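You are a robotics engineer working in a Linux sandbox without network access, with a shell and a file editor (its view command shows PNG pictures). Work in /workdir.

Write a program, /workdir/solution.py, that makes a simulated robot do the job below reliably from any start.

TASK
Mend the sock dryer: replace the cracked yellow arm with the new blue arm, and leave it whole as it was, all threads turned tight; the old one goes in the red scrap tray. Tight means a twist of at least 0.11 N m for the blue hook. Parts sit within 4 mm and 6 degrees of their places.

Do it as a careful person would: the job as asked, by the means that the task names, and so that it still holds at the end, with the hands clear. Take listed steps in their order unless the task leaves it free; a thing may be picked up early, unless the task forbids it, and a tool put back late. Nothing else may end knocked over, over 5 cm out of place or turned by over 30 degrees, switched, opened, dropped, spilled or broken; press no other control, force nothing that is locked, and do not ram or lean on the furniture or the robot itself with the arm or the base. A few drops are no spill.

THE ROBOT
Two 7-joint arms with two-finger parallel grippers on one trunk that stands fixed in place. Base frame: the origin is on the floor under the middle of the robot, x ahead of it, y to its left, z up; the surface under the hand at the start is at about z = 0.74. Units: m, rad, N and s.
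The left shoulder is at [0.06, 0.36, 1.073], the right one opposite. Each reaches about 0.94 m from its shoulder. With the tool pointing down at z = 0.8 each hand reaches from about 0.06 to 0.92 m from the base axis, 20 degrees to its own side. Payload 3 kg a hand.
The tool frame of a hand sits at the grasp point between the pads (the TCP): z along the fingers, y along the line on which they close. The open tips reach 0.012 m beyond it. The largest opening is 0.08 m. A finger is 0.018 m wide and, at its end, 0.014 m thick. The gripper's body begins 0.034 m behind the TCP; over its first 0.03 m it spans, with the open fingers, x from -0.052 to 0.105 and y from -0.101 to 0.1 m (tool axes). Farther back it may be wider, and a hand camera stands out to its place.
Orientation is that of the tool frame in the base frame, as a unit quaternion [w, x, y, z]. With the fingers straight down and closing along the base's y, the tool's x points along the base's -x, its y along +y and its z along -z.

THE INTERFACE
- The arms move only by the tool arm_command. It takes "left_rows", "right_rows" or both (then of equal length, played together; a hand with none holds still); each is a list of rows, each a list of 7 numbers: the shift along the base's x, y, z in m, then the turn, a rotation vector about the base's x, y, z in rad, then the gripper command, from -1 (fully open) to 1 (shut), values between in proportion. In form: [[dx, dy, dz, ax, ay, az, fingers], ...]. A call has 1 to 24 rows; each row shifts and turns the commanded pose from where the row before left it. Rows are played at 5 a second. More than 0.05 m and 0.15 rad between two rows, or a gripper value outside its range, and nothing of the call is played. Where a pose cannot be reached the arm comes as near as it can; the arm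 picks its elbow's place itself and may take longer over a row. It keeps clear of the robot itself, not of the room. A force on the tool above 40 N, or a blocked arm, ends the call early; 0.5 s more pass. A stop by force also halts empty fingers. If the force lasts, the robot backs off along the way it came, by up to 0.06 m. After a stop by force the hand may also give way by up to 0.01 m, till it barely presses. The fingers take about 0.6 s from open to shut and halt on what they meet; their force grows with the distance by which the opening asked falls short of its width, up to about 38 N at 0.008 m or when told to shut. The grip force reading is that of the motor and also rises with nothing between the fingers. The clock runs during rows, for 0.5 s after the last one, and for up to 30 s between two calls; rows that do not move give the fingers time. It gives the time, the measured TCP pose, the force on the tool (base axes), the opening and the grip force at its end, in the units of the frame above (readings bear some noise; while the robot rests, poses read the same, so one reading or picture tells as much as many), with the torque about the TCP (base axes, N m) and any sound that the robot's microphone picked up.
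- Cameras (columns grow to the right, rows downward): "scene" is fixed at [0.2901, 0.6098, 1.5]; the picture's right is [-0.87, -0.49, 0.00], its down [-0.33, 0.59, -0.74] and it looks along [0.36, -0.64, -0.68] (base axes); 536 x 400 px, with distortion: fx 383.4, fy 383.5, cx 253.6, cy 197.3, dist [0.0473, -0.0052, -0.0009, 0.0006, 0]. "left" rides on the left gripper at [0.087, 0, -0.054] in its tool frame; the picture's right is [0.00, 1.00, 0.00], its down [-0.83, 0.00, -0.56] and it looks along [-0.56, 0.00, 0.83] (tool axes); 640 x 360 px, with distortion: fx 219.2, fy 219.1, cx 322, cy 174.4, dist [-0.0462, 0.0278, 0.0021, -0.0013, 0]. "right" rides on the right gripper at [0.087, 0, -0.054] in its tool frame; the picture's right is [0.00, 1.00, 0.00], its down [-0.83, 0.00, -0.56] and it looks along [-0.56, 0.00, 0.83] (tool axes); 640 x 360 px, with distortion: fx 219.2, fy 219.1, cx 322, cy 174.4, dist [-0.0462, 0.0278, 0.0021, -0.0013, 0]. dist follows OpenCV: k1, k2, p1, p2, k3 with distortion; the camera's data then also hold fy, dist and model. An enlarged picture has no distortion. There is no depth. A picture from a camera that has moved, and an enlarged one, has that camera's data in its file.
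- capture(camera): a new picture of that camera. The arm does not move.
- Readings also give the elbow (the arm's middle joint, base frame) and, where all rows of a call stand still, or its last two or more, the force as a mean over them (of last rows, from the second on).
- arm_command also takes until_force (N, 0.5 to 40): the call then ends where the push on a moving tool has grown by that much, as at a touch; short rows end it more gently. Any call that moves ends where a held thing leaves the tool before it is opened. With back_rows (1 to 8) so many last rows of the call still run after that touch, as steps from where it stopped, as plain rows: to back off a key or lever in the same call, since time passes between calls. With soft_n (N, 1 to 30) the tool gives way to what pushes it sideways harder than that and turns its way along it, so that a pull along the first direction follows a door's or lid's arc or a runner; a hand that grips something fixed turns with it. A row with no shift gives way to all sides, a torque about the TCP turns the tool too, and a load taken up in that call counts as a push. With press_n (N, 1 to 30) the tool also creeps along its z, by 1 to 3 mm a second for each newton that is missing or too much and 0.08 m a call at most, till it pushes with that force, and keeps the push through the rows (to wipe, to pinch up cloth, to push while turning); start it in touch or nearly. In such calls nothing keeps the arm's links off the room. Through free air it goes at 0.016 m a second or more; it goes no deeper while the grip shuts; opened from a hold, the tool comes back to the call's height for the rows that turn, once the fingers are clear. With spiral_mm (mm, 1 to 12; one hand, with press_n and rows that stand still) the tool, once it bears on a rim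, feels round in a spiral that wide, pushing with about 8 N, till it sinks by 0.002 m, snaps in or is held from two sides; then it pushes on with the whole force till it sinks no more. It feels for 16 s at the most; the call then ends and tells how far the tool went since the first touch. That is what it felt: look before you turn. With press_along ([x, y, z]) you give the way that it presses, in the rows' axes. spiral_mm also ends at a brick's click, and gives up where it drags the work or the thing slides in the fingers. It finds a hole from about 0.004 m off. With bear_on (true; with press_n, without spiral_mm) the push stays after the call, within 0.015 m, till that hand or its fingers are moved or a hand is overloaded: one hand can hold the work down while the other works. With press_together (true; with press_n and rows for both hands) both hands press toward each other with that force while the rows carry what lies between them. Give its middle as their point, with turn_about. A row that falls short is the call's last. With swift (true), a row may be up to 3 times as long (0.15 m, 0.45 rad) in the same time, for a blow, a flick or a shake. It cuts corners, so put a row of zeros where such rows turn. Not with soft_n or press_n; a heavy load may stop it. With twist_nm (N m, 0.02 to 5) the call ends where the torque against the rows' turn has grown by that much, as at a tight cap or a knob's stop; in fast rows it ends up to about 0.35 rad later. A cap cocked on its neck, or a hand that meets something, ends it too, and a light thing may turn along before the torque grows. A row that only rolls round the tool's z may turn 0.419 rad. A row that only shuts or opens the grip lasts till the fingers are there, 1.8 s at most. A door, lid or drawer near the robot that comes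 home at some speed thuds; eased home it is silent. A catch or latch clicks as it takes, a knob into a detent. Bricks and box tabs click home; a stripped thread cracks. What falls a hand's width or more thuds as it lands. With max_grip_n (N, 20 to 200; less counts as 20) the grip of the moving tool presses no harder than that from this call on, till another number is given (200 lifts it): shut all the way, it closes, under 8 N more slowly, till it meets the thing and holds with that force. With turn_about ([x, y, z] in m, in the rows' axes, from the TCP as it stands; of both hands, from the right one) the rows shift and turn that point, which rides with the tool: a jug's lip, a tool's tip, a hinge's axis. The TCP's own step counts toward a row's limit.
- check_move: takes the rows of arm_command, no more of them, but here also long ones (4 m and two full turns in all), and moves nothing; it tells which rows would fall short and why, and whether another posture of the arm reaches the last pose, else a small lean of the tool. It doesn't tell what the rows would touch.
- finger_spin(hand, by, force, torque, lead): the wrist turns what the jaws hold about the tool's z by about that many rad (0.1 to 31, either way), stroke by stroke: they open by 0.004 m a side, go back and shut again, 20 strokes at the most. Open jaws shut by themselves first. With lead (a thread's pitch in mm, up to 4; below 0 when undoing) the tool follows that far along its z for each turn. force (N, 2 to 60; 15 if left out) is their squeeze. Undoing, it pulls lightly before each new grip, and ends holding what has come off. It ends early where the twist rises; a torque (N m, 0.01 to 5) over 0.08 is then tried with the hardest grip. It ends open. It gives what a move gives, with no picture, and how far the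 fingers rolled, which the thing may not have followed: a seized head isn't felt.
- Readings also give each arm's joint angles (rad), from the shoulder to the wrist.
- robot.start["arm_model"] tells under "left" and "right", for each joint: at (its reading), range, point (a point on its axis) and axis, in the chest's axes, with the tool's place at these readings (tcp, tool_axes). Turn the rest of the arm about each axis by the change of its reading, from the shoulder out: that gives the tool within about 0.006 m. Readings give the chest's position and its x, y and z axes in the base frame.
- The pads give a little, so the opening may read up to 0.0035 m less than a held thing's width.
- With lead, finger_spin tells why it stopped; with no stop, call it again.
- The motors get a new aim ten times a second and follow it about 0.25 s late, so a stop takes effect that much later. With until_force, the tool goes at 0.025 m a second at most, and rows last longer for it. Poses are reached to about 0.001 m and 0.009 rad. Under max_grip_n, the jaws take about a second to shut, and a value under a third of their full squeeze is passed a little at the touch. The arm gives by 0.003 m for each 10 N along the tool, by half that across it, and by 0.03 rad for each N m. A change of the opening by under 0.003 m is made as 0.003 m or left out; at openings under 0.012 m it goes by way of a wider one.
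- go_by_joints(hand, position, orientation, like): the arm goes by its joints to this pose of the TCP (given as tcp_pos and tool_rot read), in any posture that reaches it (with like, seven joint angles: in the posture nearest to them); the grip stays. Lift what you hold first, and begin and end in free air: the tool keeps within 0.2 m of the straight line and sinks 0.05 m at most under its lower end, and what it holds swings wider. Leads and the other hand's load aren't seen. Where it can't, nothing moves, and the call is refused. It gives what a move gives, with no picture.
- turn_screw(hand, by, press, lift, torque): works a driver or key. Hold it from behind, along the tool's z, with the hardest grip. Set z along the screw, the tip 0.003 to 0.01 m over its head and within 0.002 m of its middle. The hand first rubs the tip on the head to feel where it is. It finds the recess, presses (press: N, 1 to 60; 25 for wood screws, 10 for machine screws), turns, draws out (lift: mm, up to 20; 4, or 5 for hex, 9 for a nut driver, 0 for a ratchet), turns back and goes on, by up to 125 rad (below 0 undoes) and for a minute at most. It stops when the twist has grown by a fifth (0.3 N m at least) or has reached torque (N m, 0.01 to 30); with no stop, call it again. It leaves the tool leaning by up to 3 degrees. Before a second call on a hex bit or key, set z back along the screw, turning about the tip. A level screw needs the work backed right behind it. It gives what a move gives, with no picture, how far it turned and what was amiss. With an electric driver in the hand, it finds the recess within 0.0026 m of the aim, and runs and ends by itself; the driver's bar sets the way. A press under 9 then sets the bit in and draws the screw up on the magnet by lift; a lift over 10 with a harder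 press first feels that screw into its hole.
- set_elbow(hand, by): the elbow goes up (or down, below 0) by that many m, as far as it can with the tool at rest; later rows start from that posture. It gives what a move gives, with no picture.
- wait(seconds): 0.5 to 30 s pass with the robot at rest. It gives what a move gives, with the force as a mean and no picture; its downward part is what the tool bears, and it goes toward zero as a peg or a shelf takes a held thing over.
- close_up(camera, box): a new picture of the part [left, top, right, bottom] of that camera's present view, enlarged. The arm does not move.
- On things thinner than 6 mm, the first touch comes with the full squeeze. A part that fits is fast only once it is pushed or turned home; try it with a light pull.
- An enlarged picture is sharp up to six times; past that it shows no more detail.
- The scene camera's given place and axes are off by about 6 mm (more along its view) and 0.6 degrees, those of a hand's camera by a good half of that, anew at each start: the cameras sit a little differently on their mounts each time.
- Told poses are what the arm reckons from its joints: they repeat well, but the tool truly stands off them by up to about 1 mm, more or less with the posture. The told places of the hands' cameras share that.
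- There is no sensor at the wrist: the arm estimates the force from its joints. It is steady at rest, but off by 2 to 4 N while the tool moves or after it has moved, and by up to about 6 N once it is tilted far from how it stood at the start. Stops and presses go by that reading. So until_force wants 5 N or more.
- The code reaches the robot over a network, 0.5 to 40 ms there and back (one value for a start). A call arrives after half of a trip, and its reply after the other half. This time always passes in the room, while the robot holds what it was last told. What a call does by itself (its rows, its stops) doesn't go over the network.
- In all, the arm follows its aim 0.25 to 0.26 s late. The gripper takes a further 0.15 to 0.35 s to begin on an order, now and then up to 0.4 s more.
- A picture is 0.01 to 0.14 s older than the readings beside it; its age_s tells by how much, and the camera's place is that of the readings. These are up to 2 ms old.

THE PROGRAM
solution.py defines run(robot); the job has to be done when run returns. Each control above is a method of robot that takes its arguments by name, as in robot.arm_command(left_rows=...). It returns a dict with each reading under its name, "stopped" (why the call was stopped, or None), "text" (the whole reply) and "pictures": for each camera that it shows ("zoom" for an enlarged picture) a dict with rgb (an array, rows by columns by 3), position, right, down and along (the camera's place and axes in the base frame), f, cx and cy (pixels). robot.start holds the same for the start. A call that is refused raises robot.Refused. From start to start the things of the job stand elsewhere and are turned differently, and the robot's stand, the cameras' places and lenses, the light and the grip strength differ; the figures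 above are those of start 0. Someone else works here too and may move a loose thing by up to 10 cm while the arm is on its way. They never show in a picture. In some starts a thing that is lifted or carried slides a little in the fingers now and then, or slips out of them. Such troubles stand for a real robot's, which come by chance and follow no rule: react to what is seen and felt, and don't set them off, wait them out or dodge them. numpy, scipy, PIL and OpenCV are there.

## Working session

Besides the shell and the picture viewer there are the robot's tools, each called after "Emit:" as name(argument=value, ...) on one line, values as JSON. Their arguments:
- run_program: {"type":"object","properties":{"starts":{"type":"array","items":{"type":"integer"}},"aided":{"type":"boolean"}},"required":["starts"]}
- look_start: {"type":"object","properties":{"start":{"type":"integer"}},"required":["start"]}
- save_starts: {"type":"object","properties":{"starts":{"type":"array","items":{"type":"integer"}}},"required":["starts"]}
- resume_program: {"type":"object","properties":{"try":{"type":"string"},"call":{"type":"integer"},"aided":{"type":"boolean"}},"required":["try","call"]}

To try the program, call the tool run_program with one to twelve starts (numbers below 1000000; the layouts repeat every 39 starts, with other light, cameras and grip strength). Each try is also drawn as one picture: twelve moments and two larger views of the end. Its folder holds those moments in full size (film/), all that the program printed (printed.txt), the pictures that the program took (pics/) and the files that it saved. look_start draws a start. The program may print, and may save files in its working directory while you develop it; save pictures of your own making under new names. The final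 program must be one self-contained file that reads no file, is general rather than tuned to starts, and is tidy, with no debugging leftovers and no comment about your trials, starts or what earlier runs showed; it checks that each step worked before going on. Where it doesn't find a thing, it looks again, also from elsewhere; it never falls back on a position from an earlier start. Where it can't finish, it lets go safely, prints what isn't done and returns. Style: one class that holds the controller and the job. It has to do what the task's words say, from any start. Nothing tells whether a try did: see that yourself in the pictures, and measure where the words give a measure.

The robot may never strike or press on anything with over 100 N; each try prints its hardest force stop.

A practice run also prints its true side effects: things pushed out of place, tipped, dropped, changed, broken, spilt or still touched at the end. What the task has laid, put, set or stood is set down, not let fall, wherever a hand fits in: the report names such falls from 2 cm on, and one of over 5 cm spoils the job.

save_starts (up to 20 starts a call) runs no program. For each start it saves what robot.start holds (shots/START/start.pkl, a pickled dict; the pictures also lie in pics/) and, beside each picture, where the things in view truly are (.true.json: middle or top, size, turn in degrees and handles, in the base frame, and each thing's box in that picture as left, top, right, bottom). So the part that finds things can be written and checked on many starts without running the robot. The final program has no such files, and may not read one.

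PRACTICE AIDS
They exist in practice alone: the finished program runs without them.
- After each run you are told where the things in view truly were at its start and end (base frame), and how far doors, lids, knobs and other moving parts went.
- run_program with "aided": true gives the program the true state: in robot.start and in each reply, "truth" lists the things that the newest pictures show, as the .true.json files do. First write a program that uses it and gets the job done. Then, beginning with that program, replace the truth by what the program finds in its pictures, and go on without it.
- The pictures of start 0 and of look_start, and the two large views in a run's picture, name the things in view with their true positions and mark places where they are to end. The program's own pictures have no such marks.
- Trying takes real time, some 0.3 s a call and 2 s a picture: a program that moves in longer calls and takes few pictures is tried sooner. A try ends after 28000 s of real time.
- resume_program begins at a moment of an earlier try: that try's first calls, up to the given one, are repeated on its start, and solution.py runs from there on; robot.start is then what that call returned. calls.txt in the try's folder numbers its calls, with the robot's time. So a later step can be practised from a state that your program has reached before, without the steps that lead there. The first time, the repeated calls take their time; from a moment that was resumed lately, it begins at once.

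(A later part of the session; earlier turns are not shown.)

```bash
cd /workdir && sed -n 1,520p src/main.py
```

```text
"""Mend the sock dryer: swap the cracked yellow arm for the new blue one.

The hook is unscrewed, the hub lid lifted off, the old arm laid in the scrap tray, the new
arm let into its slot, and lid and hook are put back and tightened.  All parts are found by
fitting the outlines of simple solid models to the hand cameras' pictures.
Poses are 4 x 4 matrices; lengths are in m, angles in rad.
"""
import cv2
import numpy as np
from numpy.linalg import inv, norm
from scipy import ndimage
from scipy.spatial import ConvexHull, cKDTree
from scipy.spatial.transform import Rotation


def frame(shift=(0, 0, 0), turn=(0, 0, 0)):
    """Pose from a shift and a rotation vector or matrix."""
    turn = np.asarray(turn, float)
    pose = np.eye(4)
    pose[:3, :3] = turn if turn.ndim == 2 else cv2.Rodrigues(turn)[0]
    pose[:3, 3] = shift
    return pose


def apply(pose, points):
    return np.asarray(points, float) @ pose[:3, :3].T + pose[:3, 3]


def rotvec(pose):
    return Rotation.from_matrix(pose[:3, :3]).as_rotvec()


def heading(pose):
    """The part of a pose's rotation that is a turn about the vertical."""
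    _, _, z, w = Rotation.from_matrix(pose[:3, :3]).as_quat()
    return wrap(2 * np.arctan2(z, w))


def tilt(pose):
    return np.arccos(np.clip(pose[2, 2], -1, 1))


def wrap(angle, period=2 * np.pi):
    return (angle + period / 2) % period - period / 2


def raised(pose, by):
    return frame((0, 0, by)) @ pose


def withdrawn(tool, by):
    return tool @ frame((0, 0, -by))


def middle_of(pieces):
    corners = np.vstack(pieces)
    return (corners.min(0) + corners.max(0)) / 2


def lattice(*spans, step=0.01):
    """Points that fill a box."""
    axes = [np.linspace(a, b, int(np.ceil(abs(b - a) / step)) + 1) for a, b in spans]
    return np.stack(np.meshgrid(*axes, indexing="ij"), -1).reshape(-1, len(spans))


def filling(pieces):
    """Points that fill convex pieces evenly."""
    corners = np.vstack(pieces)
    points = lattice(*zip(corners.min(0), corners.max(0)), step=0.002)
    inside = [(np.c_[points, np.ones(len(points))] @ ConvexHull(piece).equations.T).max(1) < 0.001 for piece in pieces]
    return points[np.any(inside, axis=0)]


def box(xs, ys, zs, bevel=0.0):
    """Corner points of a box, with rounded edges if a bevel is given."""
    cuts = [(0, 1, 1), (1, 0, 1), (1, 1, 0), (.3, .3, 1), (.3, 1, .3), (1, .3, .3)]
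    cuts = bevel * np.array(cuts if bevel else cuts[:1])
    return np.vstack([np.array([x, y, z]) + cuts * (i, j, k)
                      for i, x in zip((1, -1), sorted(xs))
                      for j, y in zip((1, -1), sorted(ys))
                      for k, z in zip((1, -1), sorted(zs))])


def lathe(profile, sides=36):
    """Corner points of a solid of revolution about z; profile holds (radius, z) pairs."""
    a = np.arange(sides) * 2 * np.pi / sides
    return np.vstack([np.c_[r * np.cos(a), r * np.sin(a), np.full(sides, z)] for r, z in profile])


def wire(path, radius):
    """Convex pieces of a round wire along a path in the x-z plane."""
    path = np.array(path)
    ways = np.gradient(path, axis=0)
    ways /= norm(ways, axis=1)[:, None]
    c, s = radius * np.cos(np.arange(12) * np.pi / 6), radius * np.sin(np.arange(12) * np.pi / 6)
    rings = [np.c_[x - c * dz, s, z + c * dx] for (x, z), (dx, dz) in zip(path, ways)]
    return [np.vstack(rings[i:i + 2]) for i in range(len(rings) - 1)]


class DryerRepair:
    """Robot control, vision and the job."""

    SIDE = {"left": 1, "right": -1}
    DOWN = np.diag([-1.0, 1.0, -1.0, 1.0])
    REACH = 0.795                    # from the shoulder, with the fingers pointing down
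    CLEARANCE = 0.025                # between a carried thing and what it passes over
    PLAY = 0.022                     # the fingers come to a thing opened this much wider than it is
    # The gripper without its fingers, in the tool's frame: slab, box on its back, camera, wrist.
    BODY = np.vstack([lattice((-0.03, 0.03), (-0.104, 0.104), (-0.1, -0.03)),
                      lattice((-0.054, -0.04), (-0.05, 0.05), (-0.1, -0.036)),
                      lattice((0.04, 0.108), (-0.022, 0.022), (-0.08, -0.04)),
                      lattice((-0.055, 0.055), (-0.08, 0.08), (-0.14, -0.11))])
    TABLE_COLOUR = np.array([136.0, 120.0, 91.0])
    CELL, CELLS = 0.005, 321         # maps of the table are centred on the dryer

    # The dryer's frame: middle of the hub's top, x along the slot to be mended.
    HUB_HEIGHT, STAR_RADIUS, SLOT_START, ARM_SAG = 0.081, 0.173, 0.016, 0.025
    HUB = lathe([(0.039, -0.05), (0.039, 0.0)], 16)
    STUD = lathe([(0.004, 0.0), (0.004, 0.033)], 8)
    PITCH = 0.00125
    # An arm's frame: top of the bar's inner end, x along the bar.
    BAR = box((0, 0.157), (-0.005, 0.005), (-0.0118, 0), 0.0014)
    TENON = box((0, 0.012), (-0.0048, 0.0048), (-0.038, -0.01), 0.001)
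    PEGS = [np.vstack([box((x - half, x + half), (-0.005, 0.005), (z, z)) for half, z in ends])
            for x in (0.0795, 0.144)
            for ends in (((0.0098, -0.021), (0.0048, -0.046)), ((0.0048, -0.046), (0.0035, -0.069)))]
    TENON_DEPTH = 0.026              # below the slot's floor
    RACK_HEIGHT = 0.092
    RACK = [box((-0.01, 0.024), (-0.014, 0.014), (-0.092, -0.013)),
            box((0.104, 0.116), (-0.01, 0.01), (-0.092, -0.013)),
            box((-0.012, 0.125), (-0.015, 0.015), (-0.092, -0.085))]
    # Lid, hook and tray have their frames in the middle of their undersides.
    LID_HEIGHT = 0.018
    LID = [lathe([(0.04, 0), (0.04, 0.005)]), lathe([(0.016, 0.005), (0.016, 0.018)], 16)]
    HOOK = [lathe([(0.015, 0), (0.015, 0.016), (0.0127, 0.0195), (0.006, 0.0223)], 12)] + wire(
        [(0, 0.02), (0, 0.032)] + [(0.021 * np.cos(a), 0.0593 + 0.021 * np.sin(a))
                                   for a in np.radians(np.linspace(-128, -385, 15))], 0.0039)
    TUB = np.vstack([box((-0.102, 0.102), (-0.063, 0.063), (0, 0.004)),
                     box((-0.1115, 0.1115), (-0.067, 0.067), (0.025, 0.028)),
                     box((-0.1055, 0.1055), (-0.073, 0.073), (0.025, 0.028))])
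    TRAY = [TUB[:8], TUB[TUB[:, 0] > 0], TUB[TUB[:, 0] < 0], TUB[TUB[:, 1] > 0], TUB[TUB[:, 1] < 0]]
    TRAY_FLOOR = 0.004

    # name: (colour, pieces of that colour, other pieces)
    THINGS = {"hook": ("blue", HOOK, []),
              "lid": ("grey", LID, []),
              "old arm": ("yellow", [BAR, TENON] + PEGS, []),
              "new arm": ("blue", [BAR, TENON], PEGS),
              "tray": ("red", TRAY, [])}
    # Parts that can serve as a rake: (lowest point, its radius)
    RAKES = {"hook": ((0, 0, 0), 0.015), "old arm": ((0.144, 0, -0.069), 0.005)}

    def __init__(self, robot):
        self.robot = robot
        self.now = robot.start
        self.table = 0.74
        self.jaws = dict.fromkeys(self.SIDE, -1.0)
        self.chest = frame(robot.start["chest position"], np.transpose(robot.start["chest axes"]))
        self.shoulder, self.roll_range, self.told_mount, self.mount, self.gain = {}, {}, {}, {}, {}
        for hand in self.SIDE:
            model = robot.start["arm_model"][hand]
            self.shoulder[hand] = apply(self.chest, model["point"][0])
            self.roll_range[hand] = np.sort(self.SIDE[hand] * np.array(model["range"][-1]))
            picture = robot.start["pictures"][hand]
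            self.told_mount[hand] = inv(self.tool(hand)) @ self.told_camera(picture)
            self.mount[hand] = self.told_mount[hand]
            self.gain[hand] = self.white_balance(picture)
        self.dryer = {}              # hand: the dryer's pose as that hand sees it
        self.pose = {}               # name: last known pose of a thing that is not in a hand
        self.held = {}               # hand: (name, pose of the thing in the tool's frame)
        self.width = {}              # hand: its opening when it took what it holds
        self.lost = set()            # names of things that have fallen and not been seen since
        self.rack = None
        self.map_corner = None
        self.bare = np.zeros((self.CELLS,) * 2)    # votes for each cell's being bare table
        self.hook_seat = None        # the tight hook's pose in the dryer's frame
        self.thread = 0.0            # how far the hook had to be turned to come off
        self.undone = 0.0            # how far it now is from tight
        self.tight = True

    # ------------------------------------------------------------------ moving

    def tool(self, hand):
        w, x, y, z = self.now[hand + "_tool_rot"]
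        return frame(self.now[hand + "_tcp_pos"], Rotation.from_quat([x, y, z, w]).as_matrix())

    def opening(self, hand):
        return self.now[hand + "_opening"]

    def pointing_down(self, place, yaw):
        """Tool pose with the fingers down and the camera looking along yaw."""
        return frame(place, (0, 0, yaw)) @ self.DOWN

    def azimuth(self, hand, place):
        dx, dy = place[:2] - self.shoulder[hand][:2]
        return np.arctan2(dy, dx)

    def stretch(self, hand, pose):
        """How far out the wrist is at this tool pose."""
        return norm(apply(pose, (0, 0, -0.1))[:2] - self.shoulder[hand][:2])

    def roll(self, hand, pose):
        """How far the wrist is turned from the middle of its range at this tool pose."""
        middle = self.azimuth(hand, pose[:3, 3]) + self.roll_range[hand].mean()
        return wrap(heading(pose @ self.DOWN) - middle)

    def posture(self, hand, pose):
        """Joint angles for this tool pose, well inside their ranges and with elbow and wrist bent; or None."""
        model, side = self.robot.start["arm_model"][hand], self.SIDE[hand]
        if not 0.2 < self.stretch(hand, pose) < self.REACH + 0.04 or side * pose[1, 3] < -0.28:
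            return None
        points, axes, limits = (np.array(model[key]) for key in ("point", "axis", "range"))
        goal, end = inv(self.chest) @ pose, frame(model["tcp"], np.transpose(model["tool_axes"]))
        angles = np.array([-side * self.azimuth(hand, pose[:3, 3]), 0.4, 0, 1.8, 0, 1.0,
                           side * (self.roll(hand, pose) + self.roll_range[hand].mean())])
        for _ in range(20):
            link, joints = np.eye(4), []
            for point, axis, turn in zip(points, axes, angles - model["at"]):
                joints.append((apply(link, point), link[:3, :3] @ axis))
                link = link @ frame(point, axis * turn) @ frame(-point)
            tool = link @ end
            miss = np.r_[goal[:3, 3] - tool[:3, 3], 0.2 * rotvec(goal @ inv(tool))]
            if norm(miss) < 0.001:
                angles[6] = limits[6].mean() + wrap(angles[6] - limits[6].mean())
                inside = (angles > limits[:, 0] + 0.15) & (angles < limits[:, 1] - 0.15)
                return angles if inside.all() and angles[3] > 0.6 and angles[5] > 0.6 * abs(angles[4]) else None
            hinges, ways = np.swapaxes(joints, 0, 1)
            slopes = np.c_[np.cross(ways, tool[:3, 3] - hinges), 0.2 * ways]
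            slopes[2] = 0
            angles += np.clip(slopes @ np.linalg.solve(slopes.T @ slopes + 1e-4 * np.eye(6), miss), -0.5, 0.5)
        return None

    def can_reach(self, hand, *poses):
        return all(self.posture(hand, pose) is not None for pose in poses)

    def play(self, hand, steps, **options):
        """Play rows of (shift, turn) with the present grip; returns why they stopped, if they did."""
        rows = [[*map(float, step), self.jaws[hand]] for step in steps]
        for first in range(0, len(rows), 24):
            self.now = self.robot.arm_command(**{hand + "_rows": rows[first:first + 24]}, **options)
            if self.now["stopped"]:
                break
        return self.now["stopped"]

    def follow(self, hand, poses, **options):
        poses = [self.tool(hand)] + list(poses)
        return self.play(hand, [np.r_[b[:3, 3] - a[:3, 3], rotvec(b @ inv(a))]
                                for a, b in zip(poses, poses[1:])], **options)

    def line(self, hand, start, goal, step):
        """Poses on a straight line that turn the wrist the way its range allows."""
        ends = [pose @ self.DOWN for pose in (start, goal)]
        yaws = [heading(end) for end in ends]
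        leans = [rotvec(frame(turn=(0, 0, -yaw)) @ end) for yaw, end in zip(yaws, ends)]
        turn = wrap(yaws[1] - yaws[0])
        if abs(turn) > 0.3:
            turn += 2 * np.pi * round((self.roll(hand, goal) - self.roll(hand, start) - turn) / (2 * np.pi))
        shift = goal[:3, 3] - start[:3, 3]
        rows = max(norm(shift) / step, (abs(turn) + norm(leans[1] - leans[0])) / 0.13)
        pace = np.ones(max(1, int(np.ceil(rows))))
        if rows > 2:
            pace = np.r_[0.5, pace, 0.5]
        return [frame(start[:3, 3] + t * shift, (0, 0, yaws[0] + t * turn))
                @ frame(turn=leans[0] + t * (leans[1] - leans[0])) @ self.DOWN
                for t in np.cumsum(pace) / pace.sum()]

    def go(self, hand, goal, step=0.04, **options):
        return self.follow(hand, self.line(hand, self.tool(hand), goal, step), **options)

    def move(self, hand, goal, step=0.04, tolerance=0.006):
        """Move through free air; anything that stops the arm is a fault."""
        for _ in range(3):
            self.go(hand, goal, step)
            self.check_move(hand)
            if norm(self.tool(hand)[:3, 3] - goal[:3, 3]) < tolerance:
                return
        raise RuntimeError(f"the {hand} hand cannot reach {goal[:3, 3].round(3)}")

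    def settle(self, hand, goal, point=(0, 0, 0)):
        """Move, then correct until the given point of the tool is right to a fraction of a mm."""
        self.move(hand, goal)
        for _ in range(5):
            tool = self.tool(hand)
            turn = rotvec(goal @ inv(tool))
            miss = apply(goal, point) - apply(tool, point)
            if norm(miss) < 0.0004 and norm(turn) < 0.01:
                break
            self.play(hand, [0.6 * np.r_[goal[:3, 3] - tool[:3, 3], turn] if norm(turn) >= 0.01
                             else 0.6 * np.r_[miss, 0, 0, 0]])

    def swing(self, hand, goal):
        """Cross over by the joints, so that the arm's posture cannot drift; False if that cannot be done."""
        posture = self.posture(hand, goal)
        if posture is None:
            return False
        x, y, z, w = Rotation.from_matrix(goal[:3, :3]).as_quat().tolist()
        try:
            self.now = self.robot.go_by_joints(hand=hand, position=goal[:3, 3].tolist(),
                                               orientation=[w, x, y, z], like=posture.tolist())
        except self.robot.Refused:
            return False
        self.check_move(hand)
        return True

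    def above(self, hand, pose, height):
        """The pose brought up to this height over the table, and drawn in if it is then out of reach."""
        pose = raised(pose, max(0.0, self.table + height - pose[2, 3]))
        inward = frame(turn=(0, 0, self.azimuth(hand, pose[:3, 3])))[:3, 0] * -0.012
        choices = (frame(k * inward) @ pose for k in range(6))
        return next((choice for choice in choices if self.can_reach(hand, choice)), pose)

    def travel(self, hand, goal):
        """Rise to a height that clears everything, cross over and come down to the goal."""
        if hand in self.held:
            return self.carry(hand, goal)
        start = self.tool(hand)
        way, turn = norm(goal[:2, 3] - start[:2, 3]), norm(rotvec(goal @ inv(start)))
        far = (way > 0.15 or turn > 1.5 or abs(self.roll(hand, goal) - self.roll(hand, start)) > 1.5
               or abs(self.now[hand + "_joint angles"][2]) > 0.7)
        height = 0.25 if far else 0.21
        if way > 0.01 or turn > 0.1:
            if start[2, 3] < self.table + height - 0.005:
                self.move(hand, self.above(hand, start, height), tolerance=0.03)
            over = self.above(hand, goal, height)
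            if not (far and self.swing(hand, over)):
                self.move(hand, over, tolerance=0.03)
        if norm(self.tool(hand) - goal) > 0.02 or norm(self.tool(hand)[:3, 3] - goal[:3, 3]) > 0.003:
            self.move(hand, goal)

    def carry(self, hand, goal):
        """Bring the held thing to the goal at an easy pace, no higher than is needed to clear what lies between."""
        name, in_hand = self.held[hand]
        points = np.vstack([self.gripper(self.width[hand]), apply(in_hand, filling(self.pieces(name)))])
        relief = cv2.dilate(self.relief(hand, doubt=0.1), np.ones((7, 7)))
        path = [self.tool(hand)] + self.line(hand, self.tool(hand), goal, 0.016)
        needs = np.array([(self.sample(relief, self.cells(placed)) - placed[:, 2]).max() + self.CLEARANCE
                          for placed in (apply(pose, points) for pose in path)])
        rows = np.arange(len(path))
        lifts = np.maximum((needs - 0.014 * np.abs(rows[:, None] - rows)).max(1), 0)
        path = [raised(pose, lift) for pose, lift in zip(path, lifts)]
        if len(path) > 2:
            self.follow(hand, self.line(hand, self.tool(hand), path[0], 0.02) + path)
            self.check_move(hand)
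        self.move(hand, goal, 0.02)

    def feel(self, hand, goal, force=8, step=0.004):
        """Go slowly toward the goal until something bears; returns the distance left."""
        left = np.inf
        for _ in range(3):
            stopped = self.go(hand, goal, step, until_force=force)
            self.check_grip(hand)
            before, left = left, norm(self.tool(hand)[:3, 3] - goal[:3, 3])
            if not stopped or before - left < 0.0007:
                break
        return left

    def set_opening(self, hand, width):
        self.jaws[hand] = float(np.clip(1 - width / 0.04, -1, 1))
        self.play(hand, [np.zeros(6)] * 3)

    def check_grip(self, hand):
        """Raise an error if the thing that the hand should hold has left it."""
        gone = "left the tool" in (self.now["stopped"] or "")
        if hand in self.held and (gone or self.opening(hand) < 0.5 * self.width[hand]):
            name = self.forget(hand)
            self.lost.add(name)
            raise RuntimeError(f"the {name} slipped out of the {hand} hand")

    def check_move(self, hand):
        self.check_grip(hand)
        if self.now["stopped"]:
            raise RuntimeError(f"the {hand} arm was stopped: {self.now['stopped']}")

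    def holder(self, name):
        return next((hand for hand in self.held if self.held[hand][0] == name), None)

    def forget(self, hand):
        """Note that the hand no longer holds its thing; returns the thing's name."""
        name, in_hand = self.held.pop(hand)
        if not self.holder(name):
            self.pose[name] = self.tool(hand) @ in_hand
        return name

    def park(self, hand):
        home = self.pointing_down(np.r_[self.shoulder[hand][:2] + (0.27, 0), self.table + 0.33], 0)
        if norm(self.tool(hand) - home) > 0.03:
            self.travel(hand, home)

    def work_with(self, hand):
        """Take the other hand out of this one's way."""
        self.park(self.other(hand))

    def other(self, hand):
        return "left" if hand == "right" else "right"

    # ------------------------------------------------------------------ pictures

    @staticmethod
    def told_camera(picture):
        axes = np.array([picture["right"], picture["down"], picture["along"]]).T
        return frame(picture["position"], Rotation.from_matrix(axes).as_matrix())

    def white_balance(self, picture):
        """Colour gains that give the table top, which fills the middle of the view, its usual colour."""
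        rows, columns = picture["rgb"].shape[:2]
        patch = cv2.blur(picture["rgb"].astype(np.float32), (5, 5))
        patch = patch[rows // 5:3 * rows // 5, columns // 3:2 * columns // 3].reshape(-1, 3) + 1
        hue = np.log(patch[:, [0, 2]] / patch[:, 1:2])
        trials = hue[::97]
        alike = norm(hue[None, ::7] - trials[:, None], axis=2) < 0.05
        usual = trials[alike.sum(1).argmax()]
        return self.TABLE_COLOUR / np.median(patch[norm(hue - usual, axis=1) < 0.08], axis=0)

    def view(self, hand, picture):
        """A picture without distortion or colour cast, with the tool's pose when it was taken."""
        rgb, f = picture["rgb"], picture["f"]
        seen = np.ones(rgb.shape[:2], np.uint8)
        if "dist" in picture:
            lens = [np.array([[f, 0, picture["cx"]], [0, fy, picture["cy"]], [0, 0, 1]])
                    for fy in (picture["fy"], f)]
            maps = cv2.initUndistortRectifyMap(lens[0], np.array(picture["dist"]), None, lens[1],
                                               seen.shape[::-1], cv2.CV_32FC1)
            rgb = cv2.remap(rgb, *maps, cv2.INTER_LINEAR, borderMode=cv2.BORDER_REPLICATE)
            seen = cv2.remap(seen, *maps, cv2.INTER_NEAREST)
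        seen[max(0, int(picture["cy"] + 0.76 * f)):] = 0
        seen = cv2.erode(seen, np.ones((9, 9), np.uint8), borderValue=0)
        rgb = cv2.GaussianBlur(rgb.astype(np.float32), (0, 0), 0.7) * np.float32(self.gain[hand])
        return {"hand": hand, "rgb": rgb, "seen": seen, "f": f, "centre": np.array([picture["cx"], picture["cy"]]),
                "tool": self.told_camera(picture) @ inv(self.told_mount[hand]),
                "opening": self.opening(hand), "masks": {}}

    def look(self, hand, points=None):
        """Take a picture with a hand's camera; given points, an enlarged one that holds them."""
        if points is None:
            return self.view(hand, self.robot.capture(camera=hand)["pictures"][hand])
        wide = self.robot.start["pictures"][hand]
        size = np.array(wide["rgb"].shape[1::-1])
        lens = {"f": wide["f"], "centre": np.array([wide["cx"], wide["cy"]])}
        pixels = np.clip(self.pixels(lens, apply(inv(self.tool(hand) @ self.mount[hand]), points)), 0, size)
        low, high = pixels.min(0), pixels.max(0)
        span = size * np.clip(((high - low + 30) / size).max(), 0.2, 0.9)
        corner = np.clip((low + high - span) / 2, 0, size - span)
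        reply = self.robot.close_up(camera=hand, box=[int(v) for v in (*corner, *(corner + span))])
        return self.view(hand, reply["pictures"]["zoom"])

    def camera(self, view):
        return view["tool"] @ self.mount[view["hand"]]

    @staticmethod
    def pixels(view, points):
        """Picture coordinates of points given in the camera's frame."""
        return points[..., :2] / np.maximum(points[..., 2:], 0.01) * view["f"] + view["centre"]

    @staticmethod
    def mask(view, colour):
        """How much each pixel looks like the named colour, from 0 to 1."""
        if colour not in view["masks"]:
            logs = np.log(cv2.GaussianBlur(view["rgb"], (0, 0), 0.8) + 6)
            red, blue = logs[..., 0] - logs[..., 1], logs[..., 2] - logs[..., 1]
            dark = np.percentile(logs[::4, ::4, 1], 75) - logs[..., 1]
            tests = {"blue": [(blue - red, 0.2, 0.55)],
                     "yellow": [(blue, -0.38, -0.52), (red, 0.35, 0.25)],
                     "red": [(red, 0.55, 0.8)],
                     "brown": [(red, 0.08, 0.16), (red, 0.8, 0.6), (dark, 0.3, 0.55)],
                     "grey": [(blue - red, -0.32, -0.18), (blue - red, 0.4, 0.2), (dark, 1.1, 0.8)],
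                     "black": [(dark, 0.6, 1.1), (abs(blue - red), 0.6, 0.4)],
                     "table": [(np.hypot(red - 0.12, blue + 0.26), 0.08, 0.05), (dark, 1.0, 0.8)]}[colour]
            view["masks"][colour] = np.float32(np.prod(
                [np.clip((value - no) / (yes - no), 0, 1) for value, no, yes in tests], axis=0))
        return view["masks"][colour]

    def shadow(self, view, pieces):
        """The pixels covered by convex pieces given in the camera's frame."""
        image = np.zeros_like(view["seen"])
        for piece in pieces:
            if piece[:, 2].max() > 0.012:
                corners = np.clip(self.pixels(view, piece), -4000, 4000) * 8
                cv2.fillConvexPoly(image, cv2.convexHull(corners.round().astype(np.int32)), 1, shift=3)
        return image

    @staticmethod
    def fingers(opening, margin=0.0012):
        """The two pads and the two finger stems in the tool's frame."""
        pads, stems = [], []
        for side in (1, -1):
            def across(near, far):
                return side * (opening / 2 + near), side * (opening / 2 + far)
            pads.append(box((-0.0092 - margin, 0.0088 + margin), across(0.0001, 0.0093 + 5 * margin),
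                            (-0.0052 - margin, 0.0095 + margin)))
            stems.append(np.vstack([box((-0.0105, 0.0105), across(0.008, 0.018), (-0.012, -0.004)),
                                    box((-0.014, 0.014), across(0.014, 0.04), (-0.06, -0.034))]))
        return pads, stems

    def in_the_way(self, view, pieces=()):
        """The fingers and the given pieces of the room, in the camera's frame."""
        to_camera = inv(self.mount[view["hand"]])
        pads, stems = self.fingers(view["opening"])
        return ([apply(to_camera, piece) for piece in pads + stems]
                + [apply(to_camera @ inv(view["tool"]), piece) for piece in pieces])

    # ------------------------------------------------------------------ fitting models

    def outline(self, view, pose, pieces, hiders):
        """Points on a model's visible outline (in its own frame) and the outward directions there."""
        placed = [apply(pose, piece) for piece in pieces]
        points, normals = [np.zeros((0, 3))], [np.zeros((0, 2))]
        for piece, corners in zip(pieces, placed):
            if corners[:, 2].min() < 0.012:
                continue
            flat = self.pixels(view, corners)
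            a = cv2.convexHull(np.float32(flat), returnPoints=False).ravel()
            b = np.roll(a, -1)
            sides = flat[b] - flat[a]
            lengths = norm(sides, axis=1)
            ends = np.r_[0, np.cumsum(lengths)]
            along = np.arange(2.5, ends[-1], 5)
            i = np.searchsorted(ends, along) - 1
            t = (along - ends[i]) / lengths[i]
            t = t * corners[a[i], 2] / (t * corners[a[i], 2] + (1 - t) * corners[b[i], 2])
            points.append(piece[a[i]] + t[:, None] * (piece[b[i]] - piece[a[i]]))
```

```bash
cd /workdir && sed -n 520,1000p src/main.py
```

```text
            points.append(piece[a[i]] + t[:, None] * (piece[b[i]] - piece[a[i]]))
            normals.append(sides[i, ::-1] * (1, -1) / lengths[i, None])
        points, normals = np.vstack(points), np.vstack(normals)
        flat = self.pixels(view, apply(pose, points))
        clear = view["seen"] & ~self.shadow(view, hiders)
        free = clear & ~self.shadow(view, placed)
        keep = (self.sample(clear, flat - 2 * normals) > 0) & (self.sample(free, flat + 3 * normals) > 0)
        return points[keep], normals[keep]

    @staticmethod
    def sample(image, pixels):
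        """The image's values at the nearest pixels; 0 outside it."""
        column, row = np.moveaxis(pixels.round().astype(int), -1, 0)
        rows, columns = image.shape
        inside = (column >= 0) & (column < columns) & (row >= 0) & (row < rows)
        return image[row.clip(0, rows - 1), column.clip(0, columns - 1)] * inside

    def edges(self, view, colour, pixels, normals, reach):
        """Along each normal: how far off the colour ends, and whether it does within reach."""
        half = int(np.ceil(reach.max())) + 6
        steps = np.arange(-half, half + 1)
        grid = [np.float32(pixels[:, k:k + 1] + normals[:, k:k + 1] * steps) for k in (0, 1)]
        member, rgb = (cv2.remap(image, *grid, cv2.INTER_LINEAR, borderMode=cv2.BORDER_REPLICATE)
                       for image in (self.mask(view, colour), view["rgb"]))
        drop = cv2.filter2D(member, -1, np.float32([[1, 1, 1, 0, 0, 0, -1, -1, -1]]) / 3,
                            borderType=cv2.BORDER_REPLICATE)
        slope = norm(np.gradient(rgb, axis=1), axis=2)
        off = np.abs(steps) / reach[:, None]
        score = np.maximum(drop, 0) * np.sqrt(slope) * (1 - off ** 2 / 2) * (off <= 1)
        row = np.arange(len(pixels))
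        best = score.argmax(1).clip(3, 2 * half - 3)
        found = (drop[row, best] > 0.35) & (score[row, best] > 0)
        best += slope[row[:, None], best[:, None] + (-1, 0, 1)].argmax(1) - 1
        a, b, c = (slope[row, best + k] for k in (-1, 0, 1))
        return steps[best] + np.clip((a - c) / (2 * np.minimum(a - 2 * b + c, -1e-3)), -1, 1), found

    def fit(self, models, poses, doubt, reach=0.008):
        """Find the parameters that lay the models' outlines on the edges in their pictures.

        models: (view, pieces, colour, hiders) each; poses(parameters): each model's pose in its
        camera's frame; doubt: how far from zero each parameter may plausibly be.
        Returns the parameters and, for each model, the share of its outline that was matched.
        """
        doubt = np.array(doubt, float)
        x = np.zeros(len(doubt))
        for reach in np.r_[np.geomspace(reach, 0.0012, 5), 0.0012]:
            matches = []
            for (view, pieces, colour, hiders), pose in zip(models, poses(x * doubt)):
                points, normals = self.outline(view, pose, pieces, hiders)
                placed = apply(pose, points)
                flat, scale = self.pixels(view, placed), view["f"] / placed[:, 2]
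                offset, found = np.zeros(0), np.zeros(0, bool)
                if len(points):
                    offset, found = self.edges(view, colour, flat, normals, np.maximum(reach * scale, 2.5))
                matches.append((points[found], normals[found], (flat + normals * offset[:, None])[found],
                                scale[found], len(points)))

            def misfit(x):
                return np.concatenate([((self.pixels(model[0], apply(pose, match[0])) - match[2]) * match[1]).sum(1)
                                       for model, pose, match in zip(models, poses(x * doubt), matches)])

            scale = np.concatenate([match[3] for match in matches])
            noise = np.hypot(0.35, 0.0001 * scale)
            errors = misfit(x)
            slopes = np.stack([(misfit(x + 1e-3 * unit) - errors) / 1e-3 for unit in np.eye(len(x))], 1)
            step = np.zeros(len(x))
            for round_ in range(8):
                width = np.maximum(0.5 * reach * scale * 0.7 ** round_, 1.5 * noise)
                weight = 0.2 / (noise * (1 + ((errors + slopes @ step) / width) ** 2)) ** 2
                step = -np.linalg.solve(slopes.T @ (slopes * weight[:, None]) + np.eye(len(x)),
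                                        slopes.T @ (weight * errors) + x)
            x = x + step
        hits = np.split(np.abs(misfit(x)) < 3.5 * noise, np.cumsum([len(match[0]) for match in matches])[:-1])
        return x * doubt, np.array([hit.sum() / max(match[4], 15) for hit, match in zip(hits, matches)])

    def refine(self, views, pieces, colour, pose, doubt, axes=None, hiders=(), reach=0.008):
        """Fit one model's pose; doubt is its shift and turn along the given axes."""
        axes = pose if axes is None else axes

        def moved(x):
            return axes @ frame(x[:3], x[3:]) @ inv(axes) @ pose

        to_cameras = [inv(self.camera(view)) for view in views]
        x, shares = self.fit([(view, pieces, colour, self.in_the_way(view, hiders)) for view in views],
                             lambda x: [to_camera @ moved(x) for to_camera in to_cameras], doubt, reach)
        return moved(x), shares.mean()

    def from_above(self, view, image, height, corner, cells, cell):
        """An image redrawn as a map of the level plane at the given height."""
        xs, ys = np.meshgrid(corner[0] + cell * np.arange(cells), corner[1] + cell * np.arange(cells))
        points = apply(inv(self.camera(view)), np.dstack([xs, ys, np.full(xs.shape, height)]))
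        flat = np.float32(self.pixels(view, points))
        return cv2.remap(np.float32(image), flat[..., 0], flat[..., 1], cv2.INTER_LINEAR) * (points[..., 2] > 0.02)

    def match(self, view, image, pieces, poses, middle, radius):
        """Slide each level pose of a model over the table; (score, pose) for each, the best first."""
        cell = 0.002 if radius < 0.3 else 0.003
        eye = self.camera(view)[:3, 3]
        centre = middle_of(pieces)
        half = int(norm(np.vstack(pieces) - centre, axis=1).max() * 1.5 / cell) + 8
        cells = 2 * (half + int(radius / cell)) + 1
        corner = middle[:2] - cell * (cells // 2)
        maps, found = {}, []
        for pose in poses:
            pose = frame(np.r_[middle[:2] - apply(pose, centre)[:2], 0]) @ pose
            height = round(apply(pose, centre)[2], 3)
            if height not in maps:
                maps[height] = np.float32(self.from_above(view, image, height, corner, cells, cell))
            shape = np.zeros((2 * half + 1,) * 2, np.uint8)
            for piece in pieces:
                rays = apply(pose, piece) - eye
                flat = (eye[:2] + rays[:, :2] * (height - eye[2]) / rays[:, 2:] - middle[:2]) / cell + half
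                cv2.fillConvexPoly(shape, cv2.convexHull((flat * 8).round().astype(np.int32)), 1, shift=3)
            rim = cv2.dilate(shape, np.ones((11, 11), np.uint8)) - cv2.dilate(shape, np.ones((3, 3), np.uint8))
            template = np.float32(shape / max(shape.sum(), 1) - rim / max(rim.sum(), 1))
            _, score, _, at = cv2.minMaxLoc(cv2.matchTemplate(maps[height], template, cv2.TM_CCORR))
            found.append((score, frame(np.r_[cell * (np.array(at) + half - cells // 2), 0]) @ pose))
        return sorted(found, key=lambda item: -item[0])

    # ------------------------------------------------------------------ what stands where

    def slot(self, number=0, sag=0.0):
        """Pose of the arm in one of the six slots, in the dryer's frame."""
        return (frame(turn=(0, 0, number * np.pi / 3)) @ frame((0.03, 0, 0), (0, sag, 0))
                @ frame((self.SLOT_START - 0.03, 0, 0)))

    def sound_arms(self, pieces, sag=ARM_SAG):
        """These pieces of each of the five sound arms, in the dryer's frame."""
        return [apply(self.slot(number, sag), piece) for number in range(1, 6) for piece in pieces]

    def solids(self, hand, but=()):
        """Convex pieces of all that is known to stand on the table, save the things named."""
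        pieces = [apply(self.dryer[hand], piece)
                  for piece in [self.HUB, self.STUD] + self.sound_arms([self.BAR] + self.PEGS)]
        if self.rack is not None:
            pieces += [apply(self.rack, piece) for piece in self.RACK]
        for name, pose in self.pose.items():
            if name not in but:
                pieces += [apply(pose, piece) for piece in self.THINGS[name][1] + self.THINGS[name][2]]
        return pieces

    def lookalikes(self, hand, name):
        """Pieces near which a thing's outline cannot be told from the rest."""
        colour = self.THINGS[name][0]
        own = {"blue": self.sound_arms([self.BAR]), "grey": [self.HUB - (0, 0, 0.004)] + self.sound_arms(self.PEGS)}
        pieces = [apply(self.dryer[hand], piece) for piece in own.get(colour, [])]
        for other, pose in self.everything().items():
            if other != name and (self.THINGS[other][0] == colour or self.holder(other)):
                pieces += [apply(pose, piece) for piece in self.THINGS[other][1]]
        return pieces

    @staticmethod
    def is_match(name, share):
        """Whether enough of a thing's outline was matched; yellow stands out least from the table."""
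        return share > (0.45 if name == "old arm" else 0.55)

    def spot(self, view, name, rests, middle, radius, pieces=None):
        """Search a picture for a thing in any of the given resting poses; (pose, share matched)."""
        colour = self.THINGS[name][0]
        pieces = pieces or self.THINGS[name][1]
        others = self.lookalikes(view["hand"], name)
        taken = cv2.dilate(self.shadow(view, self.in_the_way(view, others)), np.ones((5, 5), np.uint8))
        image = self.mask(view, colour) * (view["seen"] & ~taken)
        period = {"lid": 0.1, "tray": np.pi}.get(name, 2 * np.pi)
        poses = [frame((0, 0, self.table), (0, 0, yaw)) @ rest
                 for rest in rests for yaw in np.arange(0, period, np.pi / 24)]
        centre = middle_of(pieces)
        found = self.match(view, image, pieces, poses, middle, radius)
        if found[0][0] < 0.15:
            return None, 0.0
        found = self.match(view, image, pieces, poses, apply(found[0][1], centre), 0.04)
        fits = [self.refine([view], pieces, colour, pose, (0.01, 0.01, 0.001, 0.01, 0.01, 0.15),
                            frame(apply(pose, centre)), others) for _, pose in found[:3]]
        return max(fits, key=lambda item: item[1])

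    def find_dryer(self, view):
        """The dryer's pose from its star of arms, or None."""
        spokes = [apply(self.slot(number), box((0.03, 0.157), (-0.005, 0.005), (-0.01, 0))) for number in range(6)]
        eye = self.camera(view)
        ahead = eye[:3, 3] + eye[:3, 2] * (self.table - eye[2, 3]) / eye[2, 2]
        poses = [frame((0, 0, self.table + self.HUB_HEIGHT), (0, 0, yaw)) for yaw in np.radians(range(0, 60, 4))]
        blue, yellow = self.mask(view, "blue") * view["seen"], self.mask(view, "yellow") * view["seen"]
        score, pose = self.match(view, np.maximum(blue, yellow), spokes, poses, ahead, 0.55)[0]
        if score < 0.25:
            return None
        pose = self.match(view, np.maximum(blue, yellow), spokes, poses, pose[:3, 3], 0.03)[0][1]
        odd = [(yellow - blue)[self.shadow(view, [apply(inv(eye) @ pose, spoke)]) > 0] for spoke in spokes]
        odd = [values.mean() if values.size else -1 for values in odd]
        return pose @ frame(turn=(0, 0, np.argmax(odd) * np.pi / 3)) if max(odd) > 0.15 else None

    def find_spare(self, view):
        """The pose of the new arm on its rack, or None; the rack's block marks the tenon's end."""
        pose, share = self.spot(view, "new arm", [frame((0, 0, self.RACK_HEIGHT))],
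                                self.dryer[view["hand"]][:3, 3], 0.6, [self.BAR])
        if share < 0.5:
            return None
        poses = [pose, pose @ frame((0.157, 0, 0), (0, 0, np.pi))]
        brown = [self.mask(view, "brown")[self.shadow(view, [apply(inv(self.camera(view)) @ pose, self.RACK[0])]) > 0]
                 for pose in poses]
        brown = [values.mean() if values.size else 0 for values in brown]
        return poses[np.argmax(brown)] if max(brown) > 0.35 and np.ptp(brown) > 0.15 else None

    def note_parts(self, dryer):
        self.pose.update({"old arm": dryer @ self.slot(0, self.ARM_SAG), "lid": dryer,
                          "hook": raised(dryer, self.LID_HEIGHT)})

    def note(self, view):
        """Add what a wide picture shows to the rough layout."""
        if not self.dryer:
            pose = self.find_dryer(view)
            if pose is None:
                return
            self.dryer = dict.fromkeys(self.SIDE, pose)
            self.map_corner = pose[:2, 3] - self.CELL * (self.CELLS // 2)
            self.note_parts(pose)
        if self.rack is None:
            self.rack = self.find_spare(view)
            if self.rack is not None:
                self.pose["new arm"] = self.rack
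        if "tray" not in self.pose:
            pose, share = self.spot(view, "tray", [np.eye(4)], self.dryer[view["hand"]][:3, 3], 0.6)
            if share > 0.5:
                self.pose["tray"] = pose

    def survey(self):
        """Find dryer, new arm and tray, looking from further places for as long as one is missing."""
        for hand in ("right", "left"):
            self.note(self.view(hand, self.robot.start["pictures"][hand]))
        for ahead, aside in ((0.5, 0.1), (0.5, 0.3), (0.62, 0.2), (0.35, 0.2)):
            for hand in self.SIDE:
                if self.rack is not None and "tray" in self.pose:
                    return
                self.work_with(hand)
                self.travel(hand, self.pointing_down((ahead, self.SIDE[hand] * aside, self.table + 0.38), 0))
                self.note(self.look(hand))
        if self.rack is None or "tray" not in self.pose:
            raise RuntimeError("dryer, new arm and tray were not all found")

    def viewpoint(self, hand, place, height, back=0.1, swing=0.0):
        """A tool pose, height above the table, from which the camera looks at the place."""
        yaw = self.azimuth(hand, place) + swing
        toward = np.array([np.cos(yaw), np.sin(yaw), 0])
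        at = np.r_[place[:2], self.table + height] - back * toward
        if hand in self.held:    # what the hand holds hides the middle of the view
            at += np.copysign(0.1, yaw) * np.cross(toward, (0, 0, 1))
        away = at - self.shoulder[hand]
        away[2] = 0
        at -= away * max(0.0, 1 - (self.REACH - 0.02) / norm(away))
        return self.pointing_down(at, yaw)

    def calibrate(self, hand):
        """Measure how the hand's camera really sits, from its fingers and three views of the dryer."""
        self.work_with(hand)
        for height in (0.25, 0.3, 0.22):
            hub = self.dryer[hand][:3, 3]
            wide, close, mounts = [], [], []
            for swing, back, width in ((-0.8, 0.11, 0.08), (0.0, -0.03, 0.055), (0.8, 0.11, 0.035)):
                self.travel(hand, self.viewpoint(hand, hub, height, back, swing * self.SIDE[hand]))
                self.set_opening(hand, width)
                picture = self.robot.capture(camera=hand)["pictures"][hand]
                mounts.append(inv(self.tool(hand)) @ self.told_camera(picture))
                wide.append(picture)
                span = box((-0.012, 0.012), (-width / 2 - 0.016, width / 2 + 0.016), (-0.008, 0.012))
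                close.append(self.look(hand, apply(self.tool(hand), span)))
            self.told_mount[hand] = frame(np.mean(mounts, axis=0)[:3, 3],
                                          Rotation.from_matrix(np.array(mounts)[:, :3, :3]).mean().as_matrix())
            wide = [dict(self.view(hand, picture), opening=view["opening"]) for picture, view in zip(wide, close)]
            if self.solve_mount(hand, wide, close):
                self.note_parts(self.dryer[hand])
                for view in wide + [self.view(hand, self.robot.start["pictures"][hand])]:
                    self.note_table(view)
                return
        raise RuntimeError(f"the {hand} camera could not be calibrated")

    def solve_mount(self, hand, wide, close):
        to_camera = inv(self.told_mount[hand])
        shifts = np.mgrid[-9:10:1.5, -9:10:1.5, -15:16:3].reshape(3, -1).T / 1000
        score = 0
        for view in close:
            pads, stems = self.fingers(view["opening"], 0)
            points, normals = self.outline(view, to_camera, pads, [apply(to_camera, stem) for stem in stems])
            flat = self.pixels(view, apply(to_camera, points) + shifts[:, None])
            black, step = self.mask(view, "black"), 0.012 * view["f"] * normals
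            score += (self.sample(black, flat - step) - self.sample(black, flat + step)).mean(1)
        mount = self.mount[hand] = self.told_mount[hand] @ frame(-shifts[np.argmax(score)])
        bars = self.sound_arms([self.BAR])
        middle = [apply(self.dryer[hand], lathe([(0.045, -0.04), (0.045, 0.01), (0.03, 0.105)], 16))]
        dryer, _ = self.refine(wide, bars, "blue", self.dryer[hand], (0.02, 0.02, 0.003, 1e-4, 1e-4, 0.06),
                               hiders=middle, reach=0.015)
        models = [(view, self.fingers(view["opening"], 0)[0], "black",
                   [apply(inv(mount), stem) for stem in self.fingers(view["opening"])[1]]) for view in close]
        models += [(view, bars, "blue", self.in_the_way(view, middle)) for view in wide]

        def solution(x):
            return mount @ frame(x[:3], x[3:6]), dryer @ frame(x[6:9], (0, 0, x[9]))

        def poses(x):
            camera, star = solution(x)
            return [inv(camera)] * len(close) + [inv(view["tool"] @ camera) @ star for view in wide]

        x, shares = self.fit(models, poses, [0.003] * 3 + [0.008] * 3 + [0.005] * 3 + [0.02], 0.004)
        if shares.min() < 0.5:
            return False
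        self.mount[hand], self.dryer[hand] = solution(x)
        self.table = self.dryer[hand][2, 3] - self.HUB_HEIGHT
        return True

    def measure_dryer(self, hand):
        """The dryer's pose as seen from where the hand now is; the arm's own errors then cancel."""
        dryer = self.dryer[hand]
        view = self.look(hand, apply(dryer, lathe([(0.075, 0)], 8)))
        hiders = [apply(dryer, self.STUD)] + [
            apply(pose, piece) for name, pose in self.everything().items() for piece in self.pieces(name)]
        pose, share = self.refine([view], self.sound_arms([self.BAR]), "blue", dryer,
                                  (0.002, 0.002, 1e-5, 1e-5, 1e-5, 0.005), hiders=hiders, reach=0.003)
        return pose if share > 0.5 else dryer

    def pieces(self, name):
        return self.THINGS[name][1] + self.THINGS[name][2]

    def everything(self):
        """The poses of all loose things, those in the hands included."""
        return dict(self.pose, **{name: self.tool(hand) @ in_hand for hand, (name, in_hand) in self.held.items()})

    def centred(self, name, pose):
        """Level axes in the middle of a thing that has this pose."""
        return frame(apply(pose, middle_of(self.THINGS[name][1])))

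    def examine(self, hand, name, pose, doubt, axes=None, reach=0.008):
        """Refine a thing's pose in an enlarged picture; (pose, share of its outline matched).

        If it fits badly, it is tried with only the nearest edges, and then free to lean.
        """
        colour, pieces, _ = self.THINGS[name]
        view, others = self.look(hand, apply(pose, np.vstack(pieces))), self.lookalikes(hand, name)
        axes = self.centred(name, pose) if axes is None else axes
        best, share = self.refine([view], pieces, colour, pose, doubt, axes, others, reach)
        leaning = np.maximum(doubt, (0, 0, 0, 0.05, 0.05, 0))
        for doubt, reach, bias in ((doubt, 0.0015, 0.02), (leaning, 0.004, 0.12)):
            if share < 0.7:
                other, better = self.refine([view], pieces, colour, pose, doubt, axes, others, reach)
                if better > share + bias and norm(apply(other - pose, middle_of(pieces))) < 0.004:
                    best, share = other, better
        return best, share

    def glance(self, hand, name, pose):
        """Look for a thing that rests as at this pose, there or not far off; (pose, share matched)."""
        colour, pieces, _ = self.THINGS[name]
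        view, axes = self.look(hand), self.centred(name, pose)
        there, share = self.refine([view], pieces, colour, pose, (0.008, 0.008, 0.001, 0.01, 0.01, 0.03), axes,
                                   self.lookalikes(hand, name), 0.014)
        rest = frame((0, 0, pose[2, 3] - self.table), pose[:3, :3])
        elsewhere, better = self.spot(view, name, [rest], axes[:3, 3], 0.15)
        bias = 0.02 if name == "hook" else 0.25
        return (elsewhere, better) if better > share + bias else (there, share)

    def carve(self, views, name, middle):
        """Clouds of points round the middle that the views agree to be of a thing's colour, the largest first."""
        hand, step = views[0]["hand"], 0.004
        cells = np.mgrid[-70:71, -70:71, :50].transpose(1, 2, 3, 0)
        points = step * cells + np.r_[middle[:2], self.table + step / 2]
        votes, possible = 0, True
        for view in views:
            hidden, alike = (cv2.dilate(self.shadow(view, self.in_the_way(view, pieces)), np.ones((3, 3), np.uint8))
                             for pieces in (self.solids(hand, [name]), self.lookalikes(hand, name)))
            coloured = self.mask(view, self.THINGS[name][0]) > 0.3
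            flat = self.pixels(view, apply(inv(self.camera(view)), points))
            votes += self.sample(view["seen"] & ~alike & coloured, flat)
            possible &= self.sample(view["seen"] & ~hidden & ~coloured, flat) == 0
        solid = possible & (votes >= 2)
        labels = ndimage.label(ndimage.binary_dilation(solid, iterations=3))[0] * solid
        sizes = np.bincount(labels[solid], minlength=1)
        return [points[labels == label] for label in np.argsort(-sizes)[:4] if sizes[label] > 25]

    def drape(self, name, cloud):
        """A few poses, however turned, in which a thing's model covers a cloud of points."""
        chance = np.random.default_rng(0)
        model, cloud = (chance.permutation(points)[:300] for points in (filling(self.THINGS[name][1]), cloud))
        in_model, in_cloud = cKDTree(model), cKDTree(cloud)
        turns = Rotation.from_quat(chance.normal(size=(4000, 4))).as_matrix()
        origins = cloud.mean(0) - turns @ model.mean(0) + chance.normal(size=(4000, 3)) * 0.2 * cloud.std(0)
        gaps = in_model.query((cloud[:60] - origins[:, None]) @ turns)[0].mean(1)
        found = []
        for trial in np.argsort(gaps)[:50]:
            pose = frame(origins[trial], turns[trial])
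            for _ in range(20):
                gaps, near = in_model.query(apply(inv(pose), cloud))
                overhangs, far = in_cloud.query(apply(pose, model))
                close = overhangs < 0.012
                a, b = np.vstack([model[near], model[close]]), np.vstack([cloud, cloud[far[close]]])
                turn = Rotation.align_vectors(b - b.mean(0), a - a.mean(0))[0].as_matrix()
                pose = frame(b.mean(0), turn) @ frame(-a.mean(0))
            found.append((gaps.mean() + 0.5 * np.minimum(overhangs, 0.012).mean(), pose))
        poses = []
        for _, pose in sorted(found, key=lambda item: item[0]):
            if name == "lid":
                pose = pose @ frame(turn=(0, 0, -heading(pose)))
            if all(norm(rotvec(pose @ inv(other))) > 0.3 for other in poses):
                poses.append(pose)
        return poses[:6]

    def upper_side(self, views, pose):
        """The lid's pose, turned over if need be: its outline is alike both ways, the place of its dark hole is not."""
        def light(pose):
            mouth = apply(pose, (0, 0, self.LID_HEIGHT if pose[2, 2] > 0 else 0))
            return sum(self.sample(view["rgb"].max(2), self.pixels(view, apply(inv(self.camera(view)), mouth)))
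                       for view in views)

        return min(pose, pose @ frame((0, 0, 0.005), (np.pi, 0, 0)), key=light)

    def recognise(self, views, name, middle):
        """The pose of a thing that may lie in any way, from several views; (pose, share matched)."""
        colour, pieces, _ = self.THINGS[name]
        others, corners = self.lookalikes(views[0]["hand"], name), np.vstack(self.pieces(name))
        rolls = {"lid": (0, np.pi), "hook": (0, 1.74, -1.74)}.get(name, (np.pi / 2, -np.pi / 2))
        rests = [raised(rest, -apply(rest, corners)[:, 2].min())
                 for rest in (frame(turn=(roll, 0, 0)) for roll in rolls)]
        guesses = [(self.spot(view, name, [raised(rest, level)], middle, radius)[0], 0.02, 0.05) for view in views
                   for rest in rests for level, radius in ((0, 0.3), (0, 0.08), (self.HUB_HEIGHT, 0.08))]
        guesses += [(pose, 0.15, 0) for cloud in self.carve(views, name, middle) for pose in self.drape(name, cloud)]
        found = [(0.0, None, 0.0)]
        for pose, lean, favour in guesses:
            if pose is not None:
                pose, share = self.refine(views, pieces, colour, pose, (0.005, 0.005, 0.005, lean, lean, 0.15),
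                                          self.centred(name, pose), others)
                if name == "lid":
                    pose = self.upper_side(views, pose)
                height = apply(pose, corners)[:, 2].min() - self.table
                if height > -0.008:
                    found.append((share + favour - 0.1 * (height > 0.008), pose, share))
        return max(found, key=lambda item: item[0])[1:]

    def hunt(self, hand, name, middle):
        """Take three views of a place and search them for a fallen thing; (pose, share matched)."""
        self.work_with(hand)
        if hand not in self.held:
            self.set_opening(hand, 0.08)
        views = []
        for swing, back in ((-0.9, 0.13), (0.0, -0.02), (0.9, 0.13)):
            self.travel(hand, self.viewpoint(hand, middle, 0.27, back, swing))
            views.append(self.look(hand))
        return self.recognise(views, name, middle)

    def sightings(self, hand, name):
        """Ever wider searches for a thing, each of which gives (pose, share matched)."""
        last = self.pose[name]
        middle, hub = self.centred(name, last)[:3, 3], self.dryer[hand][:3, 3]
        if name not in self.lost or self.on_stud(hand, last):
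            for height, back, swing in ((0.25, 0.05, 0), (0.3, 0.1, 0.7), (0.3, 0.1, -0.7)):
                self.work_with(hand)
                self.travel(hand, self.viewpoint(hand, middle, height, back, swing))
                yield self.glance(hand, name, last)
        yield self.hunt(hand, name, middle)
        if name == "lid" and norm(middle[:2] - hub[:2]) < 0.02:
            yield self.glance(hand, name, self.dryer[hand])
        for shift in ((-0.1, 0), (-0.1, -0.3), (-0.1, 0.3), (0.1, -0.15), (0.1, 0.15)):
            place = frame(hub + np.r_[shift, 0])
            yield self.hunt(self.nearest_hand(place), name, place[:3, 3])

    def grounded(self, hand, name, pose):
        """The pose, put right down on the table or the tray's floor if it is nearly there."""
        corners = apply(pose, np.vstack(self.pieces(name)))
        floor = self.sample(self.relief(hand, [name]), self.cells(corners))
        gap = (corners[:, 2] - np.where(floor < self.table + 0.008, floor, self.table)).min()
        return raised(pose, -gap) if abs(gap) < 0.0045 else pose

    def locate(self, hand, name):
        """Find a thing anew, starting where it was last known to be."""
        for pose, share in self.sightings(hand, name):
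            if self.is_match(name, share):
                if name == "lid":
                    pose = pose @ frame(turn=(0, 0, heading(self.pose[name]) - heading(pose)))
                self.pose[name] = self.grounded(hand, name, pose)
                self.lost.discard(name)
                return
        raise LookupError(f"the {name} was not found")

    def nearest_hand(self, *poses):
        return min(self.SIDE, key=lambda hand: max(self.stretch(hand, pose) for pose in poses))

    # ------------------------------------------------------------------ room on the table
```

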